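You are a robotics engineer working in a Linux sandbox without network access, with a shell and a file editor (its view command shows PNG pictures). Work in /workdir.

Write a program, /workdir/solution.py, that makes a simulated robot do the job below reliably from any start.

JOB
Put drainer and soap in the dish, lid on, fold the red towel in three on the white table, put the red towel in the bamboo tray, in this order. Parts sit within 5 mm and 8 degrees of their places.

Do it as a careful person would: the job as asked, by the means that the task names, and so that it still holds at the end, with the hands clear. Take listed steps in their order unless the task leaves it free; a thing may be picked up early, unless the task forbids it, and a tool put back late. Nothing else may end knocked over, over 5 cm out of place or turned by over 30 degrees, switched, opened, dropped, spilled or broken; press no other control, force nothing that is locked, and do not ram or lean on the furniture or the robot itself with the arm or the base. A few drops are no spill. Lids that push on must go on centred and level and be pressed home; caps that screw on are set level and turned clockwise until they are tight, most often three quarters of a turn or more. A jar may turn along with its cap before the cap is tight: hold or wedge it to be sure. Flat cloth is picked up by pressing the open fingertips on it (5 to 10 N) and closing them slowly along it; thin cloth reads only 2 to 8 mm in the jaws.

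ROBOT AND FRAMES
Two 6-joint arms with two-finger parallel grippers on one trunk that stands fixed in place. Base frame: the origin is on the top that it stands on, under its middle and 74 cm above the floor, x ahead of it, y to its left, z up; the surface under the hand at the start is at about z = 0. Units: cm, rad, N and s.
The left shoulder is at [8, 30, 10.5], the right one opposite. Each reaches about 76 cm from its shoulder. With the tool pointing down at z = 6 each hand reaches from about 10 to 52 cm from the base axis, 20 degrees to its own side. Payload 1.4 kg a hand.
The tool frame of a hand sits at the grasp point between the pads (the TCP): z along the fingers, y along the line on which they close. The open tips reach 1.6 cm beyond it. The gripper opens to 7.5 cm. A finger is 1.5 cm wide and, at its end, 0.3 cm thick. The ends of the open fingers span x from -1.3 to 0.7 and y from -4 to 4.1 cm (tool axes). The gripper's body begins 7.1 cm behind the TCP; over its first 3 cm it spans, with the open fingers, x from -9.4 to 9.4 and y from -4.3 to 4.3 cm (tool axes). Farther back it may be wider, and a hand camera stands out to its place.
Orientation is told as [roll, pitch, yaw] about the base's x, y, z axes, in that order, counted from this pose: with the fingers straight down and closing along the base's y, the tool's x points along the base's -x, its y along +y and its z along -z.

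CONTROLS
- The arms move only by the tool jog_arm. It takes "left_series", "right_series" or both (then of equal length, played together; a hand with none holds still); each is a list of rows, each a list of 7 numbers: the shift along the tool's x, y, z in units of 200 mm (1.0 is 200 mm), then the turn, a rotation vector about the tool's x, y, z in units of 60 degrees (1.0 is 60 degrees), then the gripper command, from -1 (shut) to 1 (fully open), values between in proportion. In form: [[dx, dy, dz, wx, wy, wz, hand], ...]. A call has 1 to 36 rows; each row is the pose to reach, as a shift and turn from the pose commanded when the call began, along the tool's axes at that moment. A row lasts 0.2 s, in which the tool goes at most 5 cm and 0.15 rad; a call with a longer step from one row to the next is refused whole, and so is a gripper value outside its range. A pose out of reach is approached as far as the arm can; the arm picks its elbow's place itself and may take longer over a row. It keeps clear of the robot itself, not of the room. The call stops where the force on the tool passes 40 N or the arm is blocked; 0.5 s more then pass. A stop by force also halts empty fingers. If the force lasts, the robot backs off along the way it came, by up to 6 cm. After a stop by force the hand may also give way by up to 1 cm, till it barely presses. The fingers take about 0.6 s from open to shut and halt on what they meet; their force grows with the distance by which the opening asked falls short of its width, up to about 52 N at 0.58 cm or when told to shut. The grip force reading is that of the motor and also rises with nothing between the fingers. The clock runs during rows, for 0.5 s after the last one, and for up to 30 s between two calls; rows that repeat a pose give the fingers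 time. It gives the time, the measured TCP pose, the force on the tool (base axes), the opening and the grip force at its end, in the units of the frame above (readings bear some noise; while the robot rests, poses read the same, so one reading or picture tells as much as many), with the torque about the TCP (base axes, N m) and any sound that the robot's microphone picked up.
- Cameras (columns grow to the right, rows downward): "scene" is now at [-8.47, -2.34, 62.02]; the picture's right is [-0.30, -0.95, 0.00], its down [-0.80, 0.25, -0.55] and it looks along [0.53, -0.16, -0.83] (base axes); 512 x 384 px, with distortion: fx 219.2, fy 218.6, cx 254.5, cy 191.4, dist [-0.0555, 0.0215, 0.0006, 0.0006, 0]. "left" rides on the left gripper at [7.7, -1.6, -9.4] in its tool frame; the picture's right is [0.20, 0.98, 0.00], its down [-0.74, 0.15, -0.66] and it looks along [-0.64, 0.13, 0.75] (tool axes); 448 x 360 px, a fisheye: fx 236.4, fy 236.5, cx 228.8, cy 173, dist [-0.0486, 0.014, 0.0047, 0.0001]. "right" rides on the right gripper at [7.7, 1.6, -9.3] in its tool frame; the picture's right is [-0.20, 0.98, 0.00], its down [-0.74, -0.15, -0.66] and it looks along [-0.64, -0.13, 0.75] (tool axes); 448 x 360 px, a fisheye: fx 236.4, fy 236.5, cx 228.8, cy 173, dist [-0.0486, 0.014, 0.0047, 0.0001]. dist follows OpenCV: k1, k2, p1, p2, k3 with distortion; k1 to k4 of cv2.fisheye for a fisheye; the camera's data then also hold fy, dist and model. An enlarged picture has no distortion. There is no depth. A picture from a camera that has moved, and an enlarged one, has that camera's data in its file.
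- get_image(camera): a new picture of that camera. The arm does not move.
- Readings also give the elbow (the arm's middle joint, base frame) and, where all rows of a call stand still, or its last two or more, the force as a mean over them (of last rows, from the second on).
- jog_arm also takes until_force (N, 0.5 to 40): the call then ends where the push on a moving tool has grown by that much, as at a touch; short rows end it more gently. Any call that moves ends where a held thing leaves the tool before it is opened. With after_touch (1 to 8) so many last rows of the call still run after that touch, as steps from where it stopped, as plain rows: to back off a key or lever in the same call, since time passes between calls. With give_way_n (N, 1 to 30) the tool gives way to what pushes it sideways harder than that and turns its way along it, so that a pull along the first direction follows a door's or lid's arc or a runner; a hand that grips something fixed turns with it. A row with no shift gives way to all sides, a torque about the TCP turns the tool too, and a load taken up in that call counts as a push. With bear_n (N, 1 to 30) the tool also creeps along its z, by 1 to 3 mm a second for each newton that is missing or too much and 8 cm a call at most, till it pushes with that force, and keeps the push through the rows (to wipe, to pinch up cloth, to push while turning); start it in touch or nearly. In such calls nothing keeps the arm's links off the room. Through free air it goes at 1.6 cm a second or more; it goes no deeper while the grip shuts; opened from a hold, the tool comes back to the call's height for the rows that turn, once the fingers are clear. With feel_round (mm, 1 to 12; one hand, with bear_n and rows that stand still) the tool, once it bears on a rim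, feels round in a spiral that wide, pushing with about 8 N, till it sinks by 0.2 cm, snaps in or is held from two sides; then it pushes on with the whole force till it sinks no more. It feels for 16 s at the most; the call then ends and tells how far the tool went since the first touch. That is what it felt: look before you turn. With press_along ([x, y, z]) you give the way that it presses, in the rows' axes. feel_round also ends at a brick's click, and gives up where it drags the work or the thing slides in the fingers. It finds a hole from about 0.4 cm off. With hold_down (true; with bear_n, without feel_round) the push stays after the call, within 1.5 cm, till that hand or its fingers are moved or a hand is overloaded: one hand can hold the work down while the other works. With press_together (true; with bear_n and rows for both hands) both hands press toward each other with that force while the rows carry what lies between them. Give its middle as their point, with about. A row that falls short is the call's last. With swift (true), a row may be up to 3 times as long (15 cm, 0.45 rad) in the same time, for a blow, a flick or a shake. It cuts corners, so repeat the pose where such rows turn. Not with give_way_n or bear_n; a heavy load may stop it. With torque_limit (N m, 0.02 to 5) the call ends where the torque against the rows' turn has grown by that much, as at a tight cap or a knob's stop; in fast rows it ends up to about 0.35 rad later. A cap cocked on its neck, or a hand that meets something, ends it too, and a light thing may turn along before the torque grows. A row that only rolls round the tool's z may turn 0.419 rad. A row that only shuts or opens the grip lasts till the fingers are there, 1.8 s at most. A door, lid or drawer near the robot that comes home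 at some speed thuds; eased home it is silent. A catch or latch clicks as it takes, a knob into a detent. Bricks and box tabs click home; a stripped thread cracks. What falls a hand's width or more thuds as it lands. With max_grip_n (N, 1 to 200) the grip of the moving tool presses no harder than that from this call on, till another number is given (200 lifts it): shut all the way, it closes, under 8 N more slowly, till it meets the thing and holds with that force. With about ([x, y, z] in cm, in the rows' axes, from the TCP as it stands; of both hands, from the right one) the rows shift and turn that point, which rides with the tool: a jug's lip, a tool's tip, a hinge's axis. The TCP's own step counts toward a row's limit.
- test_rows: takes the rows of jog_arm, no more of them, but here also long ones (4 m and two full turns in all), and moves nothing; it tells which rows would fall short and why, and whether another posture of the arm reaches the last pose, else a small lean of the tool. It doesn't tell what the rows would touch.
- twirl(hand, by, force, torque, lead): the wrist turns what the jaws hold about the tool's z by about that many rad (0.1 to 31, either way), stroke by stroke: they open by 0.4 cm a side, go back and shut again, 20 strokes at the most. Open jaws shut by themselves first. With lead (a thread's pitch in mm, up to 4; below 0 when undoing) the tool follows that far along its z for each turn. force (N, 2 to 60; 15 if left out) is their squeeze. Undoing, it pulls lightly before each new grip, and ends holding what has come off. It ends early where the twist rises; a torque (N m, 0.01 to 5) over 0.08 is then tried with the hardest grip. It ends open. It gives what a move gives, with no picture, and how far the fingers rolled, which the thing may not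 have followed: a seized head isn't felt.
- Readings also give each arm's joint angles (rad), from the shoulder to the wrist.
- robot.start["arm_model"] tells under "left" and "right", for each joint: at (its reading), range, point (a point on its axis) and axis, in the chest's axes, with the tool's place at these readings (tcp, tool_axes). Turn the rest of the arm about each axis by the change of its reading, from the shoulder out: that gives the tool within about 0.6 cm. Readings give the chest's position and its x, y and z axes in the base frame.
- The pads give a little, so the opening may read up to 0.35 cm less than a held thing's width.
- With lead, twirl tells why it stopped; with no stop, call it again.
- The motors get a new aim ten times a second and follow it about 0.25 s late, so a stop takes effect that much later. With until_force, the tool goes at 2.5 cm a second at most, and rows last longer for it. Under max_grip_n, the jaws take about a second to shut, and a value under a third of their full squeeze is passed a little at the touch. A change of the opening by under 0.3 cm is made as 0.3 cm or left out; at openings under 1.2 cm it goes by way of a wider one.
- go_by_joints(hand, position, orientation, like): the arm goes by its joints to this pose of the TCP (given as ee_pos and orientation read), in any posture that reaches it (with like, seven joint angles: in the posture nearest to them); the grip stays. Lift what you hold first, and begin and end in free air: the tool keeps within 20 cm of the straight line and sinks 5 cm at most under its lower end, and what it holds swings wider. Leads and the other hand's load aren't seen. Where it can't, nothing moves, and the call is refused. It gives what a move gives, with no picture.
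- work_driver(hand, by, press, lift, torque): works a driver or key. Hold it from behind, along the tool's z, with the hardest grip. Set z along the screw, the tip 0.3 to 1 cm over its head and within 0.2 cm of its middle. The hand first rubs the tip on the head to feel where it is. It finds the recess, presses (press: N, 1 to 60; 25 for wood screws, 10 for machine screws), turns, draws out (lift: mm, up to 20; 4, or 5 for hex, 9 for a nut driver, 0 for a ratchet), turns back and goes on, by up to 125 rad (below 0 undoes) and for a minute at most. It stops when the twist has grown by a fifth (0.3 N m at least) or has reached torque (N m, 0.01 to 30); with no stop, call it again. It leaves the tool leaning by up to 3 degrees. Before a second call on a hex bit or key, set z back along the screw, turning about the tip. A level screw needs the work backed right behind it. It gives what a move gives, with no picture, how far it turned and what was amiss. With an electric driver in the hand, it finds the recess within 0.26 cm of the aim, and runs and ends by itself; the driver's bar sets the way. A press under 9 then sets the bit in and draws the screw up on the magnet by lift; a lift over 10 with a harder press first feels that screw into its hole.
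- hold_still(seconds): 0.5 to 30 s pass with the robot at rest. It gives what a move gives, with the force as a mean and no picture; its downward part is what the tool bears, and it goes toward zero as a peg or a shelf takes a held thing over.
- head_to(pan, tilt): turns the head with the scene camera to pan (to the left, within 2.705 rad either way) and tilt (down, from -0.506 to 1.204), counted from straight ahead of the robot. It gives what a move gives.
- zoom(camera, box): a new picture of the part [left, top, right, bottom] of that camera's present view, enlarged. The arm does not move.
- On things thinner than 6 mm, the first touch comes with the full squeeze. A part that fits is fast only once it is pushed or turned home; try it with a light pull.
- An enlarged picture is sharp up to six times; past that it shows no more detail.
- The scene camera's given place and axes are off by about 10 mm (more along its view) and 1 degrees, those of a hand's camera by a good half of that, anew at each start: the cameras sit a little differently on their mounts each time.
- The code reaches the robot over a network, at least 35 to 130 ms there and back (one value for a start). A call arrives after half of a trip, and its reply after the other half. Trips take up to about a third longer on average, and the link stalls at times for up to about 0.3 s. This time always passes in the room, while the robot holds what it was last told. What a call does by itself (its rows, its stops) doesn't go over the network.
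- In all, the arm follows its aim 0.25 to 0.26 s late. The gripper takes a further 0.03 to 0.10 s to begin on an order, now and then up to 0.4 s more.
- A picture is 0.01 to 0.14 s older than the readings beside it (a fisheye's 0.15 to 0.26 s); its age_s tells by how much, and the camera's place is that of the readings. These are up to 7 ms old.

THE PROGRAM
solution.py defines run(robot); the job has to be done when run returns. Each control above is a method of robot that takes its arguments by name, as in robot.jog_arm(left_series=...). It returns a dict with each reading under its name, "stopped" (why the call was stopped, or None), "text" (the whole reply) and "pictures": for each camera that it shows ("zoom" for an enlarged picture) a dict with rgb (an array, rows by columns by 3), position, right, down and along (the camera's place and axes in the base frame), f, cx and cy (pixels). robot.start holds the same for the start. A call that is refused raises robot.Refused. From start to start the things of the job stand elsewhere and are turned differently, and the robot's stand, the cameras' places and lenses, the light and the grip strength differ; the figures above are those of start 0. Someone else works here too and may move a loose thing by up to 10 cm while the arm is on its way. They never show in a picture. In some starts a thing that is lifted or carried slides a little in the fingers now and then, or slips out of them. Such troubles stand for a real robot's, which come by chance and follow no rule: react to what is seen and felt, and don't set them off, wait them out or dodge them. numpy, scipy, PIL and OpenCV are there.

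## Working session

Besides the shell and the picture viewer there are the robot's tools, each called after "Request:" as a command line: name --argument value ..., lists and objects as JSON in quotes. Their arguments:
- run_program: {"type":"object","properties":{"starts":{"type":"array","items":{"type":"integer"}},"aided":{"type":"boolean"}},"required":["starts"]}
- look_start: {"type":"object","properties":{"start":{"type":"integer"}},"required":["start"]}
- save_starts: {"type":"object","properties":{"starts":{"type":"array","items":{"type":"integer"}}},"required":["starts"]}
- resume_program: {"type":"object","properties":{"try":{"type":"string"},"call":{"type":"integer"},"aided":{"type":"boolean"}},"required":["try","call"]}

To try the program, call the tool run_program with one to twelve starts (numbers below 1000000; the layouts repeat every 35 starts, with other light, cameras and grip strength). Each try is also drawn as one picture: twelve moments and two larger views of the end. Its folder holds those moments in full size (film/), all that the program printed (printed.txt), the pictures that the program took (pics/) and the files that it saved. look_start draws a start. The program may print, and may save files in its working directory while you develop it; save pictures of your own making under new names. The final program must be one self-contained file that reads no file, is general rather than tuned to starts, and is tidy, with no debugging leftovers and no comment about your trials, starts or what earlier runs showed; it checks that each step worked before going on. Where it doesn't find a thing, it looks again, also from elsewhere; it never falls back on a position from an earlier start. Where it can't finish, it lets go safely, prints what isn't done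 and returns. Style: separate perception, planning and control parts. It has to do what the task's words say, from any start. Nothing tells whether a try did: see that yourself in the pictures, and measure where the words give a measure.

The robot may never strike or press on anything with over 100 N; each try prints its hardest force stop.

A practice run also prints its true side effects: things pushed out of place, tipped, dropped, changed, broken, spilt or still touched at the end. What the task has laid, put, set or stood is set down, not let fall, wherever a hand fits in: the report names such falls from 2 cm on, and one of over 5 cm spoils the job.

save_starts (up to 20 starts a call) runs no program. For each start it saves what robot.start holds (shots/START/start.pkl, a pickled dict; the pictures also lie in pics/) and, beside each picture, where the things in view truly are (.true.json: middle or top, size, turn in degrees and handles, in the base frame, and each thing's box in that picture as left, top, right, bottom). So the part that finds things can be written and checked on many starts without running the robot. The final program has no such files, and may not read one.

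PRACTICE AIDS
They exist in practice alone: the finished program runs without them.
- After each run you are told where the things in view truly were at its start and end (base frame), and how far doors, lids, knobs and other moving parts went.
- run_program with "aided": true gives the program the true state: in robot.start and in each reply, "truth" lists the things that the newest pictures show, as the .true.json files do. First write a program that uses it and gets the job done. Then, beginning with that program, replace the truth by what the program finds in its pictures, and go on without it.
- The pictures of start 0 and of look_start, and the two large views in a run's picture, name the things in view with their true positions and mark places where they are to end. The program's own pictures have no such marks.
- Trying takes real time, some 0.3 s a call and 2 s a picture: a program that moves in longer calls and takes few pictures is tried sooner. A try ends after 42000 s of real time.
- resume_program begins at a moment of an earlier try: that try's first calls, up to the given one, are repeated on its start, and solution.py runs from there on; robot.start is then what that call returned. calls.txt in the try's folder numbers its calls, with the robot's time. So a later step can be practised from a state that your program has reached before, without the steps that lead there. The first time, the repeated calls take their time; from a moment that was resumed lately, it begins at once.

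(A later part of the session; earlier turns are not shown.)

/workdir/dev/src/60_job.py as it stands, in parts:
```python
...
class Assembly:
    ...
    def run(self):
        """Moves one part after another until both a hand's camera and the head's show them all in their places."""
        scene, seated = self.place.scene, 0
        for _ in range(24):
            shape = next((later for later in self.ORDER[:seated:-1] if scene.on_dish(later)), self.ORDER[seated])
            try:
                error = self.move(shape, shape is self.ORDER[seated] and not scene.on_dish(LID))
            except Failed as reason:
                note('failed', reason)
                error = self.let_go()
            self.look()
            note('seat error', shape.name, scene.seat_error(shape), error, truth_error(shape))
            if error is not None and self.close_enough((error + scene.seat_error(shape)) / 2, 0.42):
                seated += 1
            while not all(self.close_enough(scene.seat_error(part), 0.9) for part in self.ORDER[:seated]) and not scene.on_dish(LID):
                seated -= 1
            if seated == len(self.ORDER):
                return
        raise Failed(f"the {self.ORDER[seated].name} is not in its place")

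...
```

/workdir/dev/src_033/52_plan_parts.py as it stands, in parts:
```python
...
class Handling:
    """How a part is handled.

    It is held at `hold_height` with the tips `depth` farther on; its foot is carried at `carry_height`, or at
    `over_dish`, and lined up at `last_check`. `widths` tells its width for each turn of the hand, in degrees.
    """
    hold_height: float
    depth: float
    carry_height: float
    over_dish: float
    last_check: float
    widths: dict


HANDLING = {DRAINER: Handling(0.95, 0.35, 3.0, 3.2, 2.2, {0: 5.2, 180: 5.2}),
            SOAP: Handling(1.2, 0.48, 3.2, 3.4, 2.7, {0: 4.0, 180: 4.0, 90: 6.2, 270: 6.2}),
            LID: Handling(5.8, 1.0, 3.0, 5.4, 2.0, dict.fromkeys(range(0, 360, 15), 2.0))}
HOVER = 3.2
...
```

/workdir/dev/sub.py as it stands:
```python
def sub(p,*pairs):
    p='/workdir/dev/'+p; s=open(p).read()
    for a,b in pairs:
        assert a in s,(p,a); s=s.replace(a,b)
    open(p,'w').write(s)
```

```bash
cd /workdir/dev && grep -nE '.{121,}' src/*.py | grep -vE '^\S+\s+(note|keep_)' | sed 's/^src\///'
```

```text
20_geom.py:217:    """The command with which soft joints press the fingertips, which rest at this pose, straight down with this force."""
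30_control.py:129:        """One of a series of short moves in free air. `trim` makes up for what the earlier ones missed; gives the next one's."""
40_percep.py:164:    fit = least_squares(lambda x: np.append((view.moved(x * spread).project(tips) - found).ravel() / 0.5, x), np.zeros(6))
40_percep.py:214:        fingers = [placed((FINGER + [0, arms.width(camera) / 2, 0]) * [1, side, 1], arms.pose(camera)) for side in (-1, 1)]
40_percep.py:216:        return hull_mask(view, [view.project(finger) for finger in fingers], 3) | ndimage.binary_dilation(unlit, iterations=4)
42_things.py:65:        strength = cv2.morphologyEx(strength, cv2.MORPH_CLOSE, cv2.getStructuringElement(cv2.MORPH_ELLIPSE, (slot + 2,) * 2))
42_things.py:70:    """For the points of an outline: the outward normal, the edge's place, whether there is one, and whether that is unknown.
42_things.py:131:    """The pose, slid sideways by up to `reach` and turned, whose outline best parts the material from what is round it."""
44_scene.py:141:    part = fit_by_hand(view, shape, {DISH: dish, shape: compose(dish, standing((0, 0), 0.0, SEAT[shape]))}, 0.0, IN_HAND)
45_towel.py:58:        contours, _ = cv2.findContours(ndimage.binary_opening(red).astype(np.uint8), cv2.RETR_EXTERNAL, cv2.CHAIN_APPROX_NONE)
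45_towel.py:117:            skew = max(abs(wrap(first.inward - heading(along) - np.pi / 4)), abs(wrap(second.inward - heading(-along) + np.pi / 4)))
45_towel.py:118:            if distance(first.tip, second.tip) > WIDTH - 2.6 and bow < 3.0 and skew < 0.35 and min(first.quality, second.quality) > 0.6:
45_towel.py:156:    found = [find_corner(view, at_site(site, 0, SIDE[hand] * WIDTH / 2), site[2] - SIDE[hand] * np.pi / 4, reach=reach) for hand in HANDS]
50_plan.py:17:        along = along * np.sign(along @ (scene.poses[TRAY][0] - scene.table[0])[:2] if TRAY in scene.poses else along[1])
50_plan.py:54:    """The shortest roomy one of a few ways through free air, else the roomiest, as closely spaced joint angles; or None."""
52_plan_parts.py:55:        """For each grip, how awkward it is with the part at this pose and up to `lift` above; infinite if it can't be."""
52_plan_parts.py:64:            cost += 0.4 * (joint_room(inverse(hand, tcps + at_height(farther * direction(bearing(hand, tcps)), lift), rots)) < 0.02)
52_plan_parts.py:98:                if min(obstacles.gap(*feet).min(), body_gap(feet[0]).min() + 1.5, obstacles.arm_gap(hand, joints, 0).min() - 0.5) > 0:
52_plan_parts.py:124:    """The way to put a part in the dish or, if that is not wanted or can't be done in one go, to a place from which it can."""
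52_plan_parts.py:145:    transfer = into_dish and best_of([(hand, seats[k], picks[hand] + cost + 0.15 * abs(wrap(yaw_of(seats[k]) - yaw_of(start))))
52_plan_parts.py:168:    """The gap, seen from above, between a part and the other things; also for each of an array of shifts of the part."""
52_plan_parts.py:176:    shifts = at_height(np.concatenate([length * direction(np.radians(np.arange(0, 360, 20))) for length in (3, 5, 8)]), 0.0)
54_plan_towel.py:51:SWINGS = np.array(list(itertools.product(np.arange(-2.04, 2.1, 0.12), np.arange(-0.9, 0.91, 0.15), np.arange(-0.8, 0.81, 0.2))))
54_plan_towel.py:81:        return replace(self, grips={hand: turn_about(2, np.pi) @ grip for hand, grip in self.grips.items()}, half=-self.half)
54_plan_towel.py:97:    cost = 0.5 * np.abs(tilts) + 2 * tilts ** 2 + 0.5 * hinge(2.5 - gaps) + 3 * hinge(0.25 - joint_room(inverse(hand, tcps, rots)))
54_plan_towel.py:99:        cost += 0.3 * (joint_room(inverse(hand, tcps + at_height(farther * direction(bearing(hand, tcps)), 2.0), rots)) < 0.02)
54_plan_towel.py:143:    """For each leg of a stroke, the paths of the holding hands, which start at these poses and with this heading; or None."""
54_plan_towel.py:148:        stations = [last] + [np.array([*at_site(site, ahead, 0), site[2], hold.half, height]) for ahead, height in marks]
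54_plan_towel.py:159:        others = [arm_spheres(other, inverse(other, *pose)) for pose in paths.get(other, [poses[other]] * len(stations))]
54_plan_towel.py:171:    """For each site, how much free table there is round a towel that lies from `near` to `far`, or only round one thing."""
54_plan_towel.py:172:    ahead, across = np.array(list(itertools.product(np.linspace(near, far, 4), np.linspace(-WIDTH / 2, WIDTH / 2, 6)))).T
54_plan_towel.py:181:    reaches = np.array([distance(at_site(sites, ahead, SIDE[hand] * FOLD_HALF), arm_base(hand)) for hand in HANDS for ahead in marks])
54_plan_towel.py:236:    """A hand's way out of the cloth: onward along a heading while the fingers open, the lower one keeping its height, then back."""
54_plan_towel.py:245:    """Ways to take an edge at its left (side 1) or right (-1) end, as seen from within, or in its middle (0); the best first.
54_plan_towel.py:255:    return [Pinch(corner, spot, outward, rots[k], grips[k], nip, costs[k]) for k in np.argsort(costs)[:70] if np.isfinite(costs[k])]
54_plan_towel.py:272:    """The towel is taken by these pinches, with the hands abreast of heading `yaw`, and laid down at a site by a stroke."""
54_plan_towel.py:282:    poses = {hand: hover_pose(hand, pinches[hand], LIFTED) if hand in pinches else forward(hand, PARKED) for hand in HANDS}
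54_plan_towel.py:306:    """Yields moves that lift the towel by both corners of one of these edges and lay it down with its other end flat."""
54_plan_towel.py:320:    """Yields moves that lift the towel by one of these corners and draw it into the open, where it will lie differently."""
54_plan_towel.py:325:        yield from first_workable(scene, {hand: pinch}, sites[0, 2], Hold({hand: pinch.grip}, 0.0, LOOSE, LOOSE), sites, TUG)
54_plan_towel.py:332:        corners = {hand: replace(corner, inward=edge[2] - SIDE[hand] * 0.75 * np.pi) for hand, corner in zip(HANDS, (left, right))}
54_plan_towel.py:333:        pinches = abs(edge[2]) < 1.5 and best_pair(*(ranked_pinches(hand, corners[hand], SIDE[hand], AT_EDGE, rigid_things(scene)) for hand in HANDS))
56_plan_tray.py:4:# Only two hands keep the folded towel flat, and one of them can't reach the tray where it stands. So the tray is slid to
56_plan_tray.py:14:               [(side * (TRAY.half[0] - RIM_WIDTH / 2), y, np.pi / 2) for side in (-1, 1) for y in np.linspace(-8, 8, 5)])
56_plan_tray.py:18:    """For each berth, the gap between the tray and the robot or other rigid things; it may jut out over the table's edge."""
56_plan_tray.py:49:    reach = np.max([distance(at_site(sites, LAY_IN[0][0][0], SIDE[hand] * CARRY_HALF), arm_base(hand)) for hand in HANDS], 0)
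56_plan_tray.py:53:    cost += 0.08 * hinge(reach - 62) + 0.3 * hinge(3.5 - room) + 0.2 * hinge(-tray_room(scene, sites - way_to(scene, sites) / 2))
56_plan_tray.py:63:    cost = cost + 0.2 * hinge(2.5 - gap) + 1.5 * hinge(1 - gap) + 0.3 * hinge(-stack_gap(stacks, sites - way_to(scene, sites) / 2))
56_plan_tray.py:81:        path = now + shares * change + np.sin(np.pi * shares) * np.append(bulge * direction(heading(change) + np.pi / 2), lag)
56_plan_tray.py:98:        cost[obstacles.clearance(hand, (placed(tcps, raised(poses[0], HOVER)), poses[0][1] @ rots), OPEN, 0.02) < 1] = np.inf
56_plan_tray.py:103:            tight = 4 * hinge(0.3 - joint_room(inverse(hand, *tools))) + 1.5 * (joint_room(inverse(hand, *farther)) < 0.02)
56_plan_tray.py:108:                options.append(((cost + worst)[best] + 2 * (rest > 0) + 0.3 * rest, hand, (tcps[best], rots[best]), poses[:count]))
56_plan_tray.py:119:    site = spread_sites(replace(scene, poses={shape: pose for shape, pose in scene.poses.items() if shape is not TRAY}))[0]
56_plan_tray.py:124:    cost = distance(changes, (0, 0)) / 10 + 1.5 * np.abs(changes[:, 2]) + hinge(8 - gap) + 2 * hinge(min(room[now], 4) - room)
56_plan_tray.py:144:        pinches = best_pair(*(ranked_pinches(hand, Corner(at_site(stack, stack[3] / 2, SIDE[hand] * CARRY_HALF), stack[2] + np.pi),
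56_plan_tray.py:149:        for move in first_workable(then, pinches, stack[2], Hold(grips_of(pinches), CARRY_HALF, HANGING, REACHING), [site], LAY_IN):
60_job.py:117:            while not all(self.close_enough(scene.seat_error(part), 0.9) for part in self.ORDER[:seated]) and not scene.on_dish(LID):
60_job.py:148:        """For a part that can't be moved as things stand: takes the lid out of the way, or draws the part into the clear."""
60_job.py:152:        if distance(scene.poses[LID][0], scene.poses[DISH][0]) < 12.5 and (scene.in_dish(shape) or room_round(shape, scene) > 2.5):
60_job.py:272:        self.arms.follow({hand: self.arms.leading(hand, [within_reach(hand, (middle + step, rot)) for step in (0, *ring, 0)])})
62_job_towel.py:32:        """Takes the tray along these poses, the held side just off the table; the arm's readings are off by `offset`."""
62_job_towel.py:38:        played = self.arms.follow({hand: self.arms.leading(hand, [within_reach(hand, pose) for pose in path])}, shift=2.0, turn=0.07, ease=True)
62_job_towel.py:111:        """Ways to go on, the best first. A towel that has been laid out before is least tangled where it hung lowest."""
62_job_towel.py:136:        marks = at_height(at_site(site, *(np.array([[-1, -1, 1, 1], [-1, 1, -1, 1]]) * [[reach + 5], [reach + 14]])), 0.0)
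62_job_towel.py:156:        move, slide = plan_stow(np.array([*middle, self.folded + wrap(along + np.pi / 2 - self.folded, np.pi), width - 0.5]), self.scene)
62_job_towel.py:171:            self.arms.settle({hand: (*hover_pose(hand, pinch, 3.0 + pinch.nip.rise / 2), pinch.nip.opening) for hand, pinch in pinches.items()})
62_job_towel.py:177:            self.arms.follow({hand: [hover_pose(hand, pinch, height) for height in (1.0, LIFTED)] for hand, pinch in pinches.items()}, shift=2.5)
62_job_towel.py:182:            pinches = {hand: pinch for hand, pinch in pinches.items() if self.arms.width(hand) < (pinch.nip if tries_left else AT_EDGE).thickness}
62_job_towel.py:211:            paths[hand] = [above, above, touching, pressing(hand, touching, 4.0 if pinch.nip.slide else pinch.nip.press)]
62_job_towel.py:213:        goals = {hand: slid_under(hand, pinch, self.arms.pose(hand)) for hand, pinch in pinches.items() if pinch.nip.slide}
62_job_towel.py:225:            played = self.arms.follow({hand: self.arms.leading(hand, path) for hand, path in leg.items()}, shift=4.0, ease=True)
62_job_towel.py:231:        """Opens the fingers while moving on by this share of the opening, so that none drags the cloth back, and lifts them."""
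62_job_towel.py:235:        self.arms.follow({hand: [(*within_reach(hand, pose), opening) for pose in withdrawal(self.arms.aim[hand], self.yaw, ahead * opening)]
```

```bash
cd /workdir/dev && python3 - <<'E'
from sub import sub
sub('src/52_plan_parts.py',("""and lined up at `last_check`. `widths` tells its width for each turn of the hand, in degrees.""","""and lined up at `last_check`. It is left alone if it sits within `tolerance` of its place. `widths`
    tells its width for each turn of the hand, in degrees."""),("    last_check: float\n","    last_check: float\n    tolerance: float\n"),
("3.2, 2.2, {","3.2, 2.2, 0.42, {"),("3.4, 2.7, {","3.4, 2.7, 0.37, {"),("5.4, 2.0, dict","5.4, 2.0, 0.42, dict"))
sub('src/60_job.py',("/ 2, 0.42):","/ 2, HANDLING[shape].tolerance):"))
E
rm -rf src_034; cp -r src src_034; cat sub.py replay.py; grep -n "itertools.product" src/*.py | grep "np.array(list" | cut -c1-60; grep -n "joint_room(inverse" src/*.py | cut -c1-50
```

```text
def sub(p,*pairs):
    p='/workdir/dev/'+p; s=open(p).read()
    for a,b in pairs:
        assert a in s,(p,a); s=s.replace(a,b)
    open(p,'w').write(s)
"""replays logged runs through the code that made them and records the pictures of each seat() call"""
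import glob,pickle,sys,os
for _f in sorted(glob.glob('/workdir/dev/src_022/*.py')): exec(compile(open(_f).read(),_f,'exec'))
def note(*a): pass
def keep_fit(*a): pass
def truth_error(s): return None
class End(Exception): pass
class Replay:
    def __init__(s,d):
        s.start,s.log=pickle.load(open(d+'/log.pkl','rb')); s.k=0; s.truths={t['name']:t for t in s.start['truth']}
    def __getattr__(s,name):
        def g(**kw):
            if s.k>=len(s.log) or s.log[s.k][1]!=name: raise End()
            r=s.log[s.k][3]; s.k+=1
            for p in r['pictures'].values(): p['rgb']=cv2.imdecode(p['rgb'],1)
            for t in r.get('truth',[]): s.truths[t['name']]=t
            return r
        return g
import re
out=[]
for d in sorted(sum([glob.glob(f'/workdir/runs/{r}_start*') for r in sys.argv[1:]],[])):
    if not os.path.exists(d+'/log.pkl'): continue
    R=Replay(d); arms=Arms(R); eyes=Eyes(arms); L=[l.split(' ') for l in open(d+'/out.txt') if l[:1].isdigit()]
    ev={}
    for l in L: ev.setdefault(int(l[0]),[]).append(l[2:])
    for k,name,kw,r in R.log:
        if any(e[0]=='PARTS' for e in ev.get(k-1,[])): break
        for t in r.get('truth',[]): R.truths[t['name']]=t
        if 'left_ee_pos' in r: arms.reading=r
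        for h in HANDS:
            if h+'_series' in kw: arms.opening[h]=round((kw[h+'_series'][-1][6]+1)*3.75,6)
        if name=='get_image' and kw['camera'] in HANDS:
            h=kw['camera']; p=r['pictures'][h]; jpg=p['rgb']; p['rgb']=cv2.imdecode(jpg,1); v=eyes.develop(h,p)
            kinds=[e[0] for e in ev.get(k,[])]; fits=[e[1] for e in ev.get(k,[]) if e[0]=='fit']
            out.append(dict(run=d.split('/')[-1],k=k,kind='rel' if 'relative' in kinds else 'sits' if 'SITS' in kinds else 'held' if 'width' in kinds else 'free',fits=fits,jpg=jpg,white=eyes.white[h],
                view=dict(position=v.position,axes=v.axes,matrix=v.matrix,distortion=v.distortion,fisheye=True),hidden=np.packbits(v.hidden),truth=dict(R.truths),tool=arms.pose(h)))
print(len(out))
for i in range(0,len(out),300): pickle.dump(out[i:i+300],open(f'/workdir/dev/hand_{sys.argv[1]}_{i//300}.pkl','wb'))
src/52_plan_parts.py:50:        yaws, tilts = np.array(list(
src/54_plan_towel.py:49:SITES = np.array(list(itertools.prod
src/54_plan_towel.py:51:SWINGS = np.array(list(itertools.pro
src/54_plan_towel.py:90:    flips, tilts = np.array(list(ite
src/54_plan_towel.py:172:    ahead, across = np.array(list(i
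src/56_plan_tray.py:45:    changes = np.array(list(itertools
src/56_plan_tray.py:120:    changes = np.array(list(itertool
src/52_plan_parts.py:66:            cost += 0.4 * 
src/54_plan_towel.py:96:        allowed &= joint_r
src/54_plan_towel.py:97:    cost = 0.5 * np.abs(ti
src/54_plan_towel.py:99:        cost += 0.3 * (joi
src/54_plan_towel.py:109:        room = joint_room
src/56_plan_tray.py:103:            tight = 4 * hi
```

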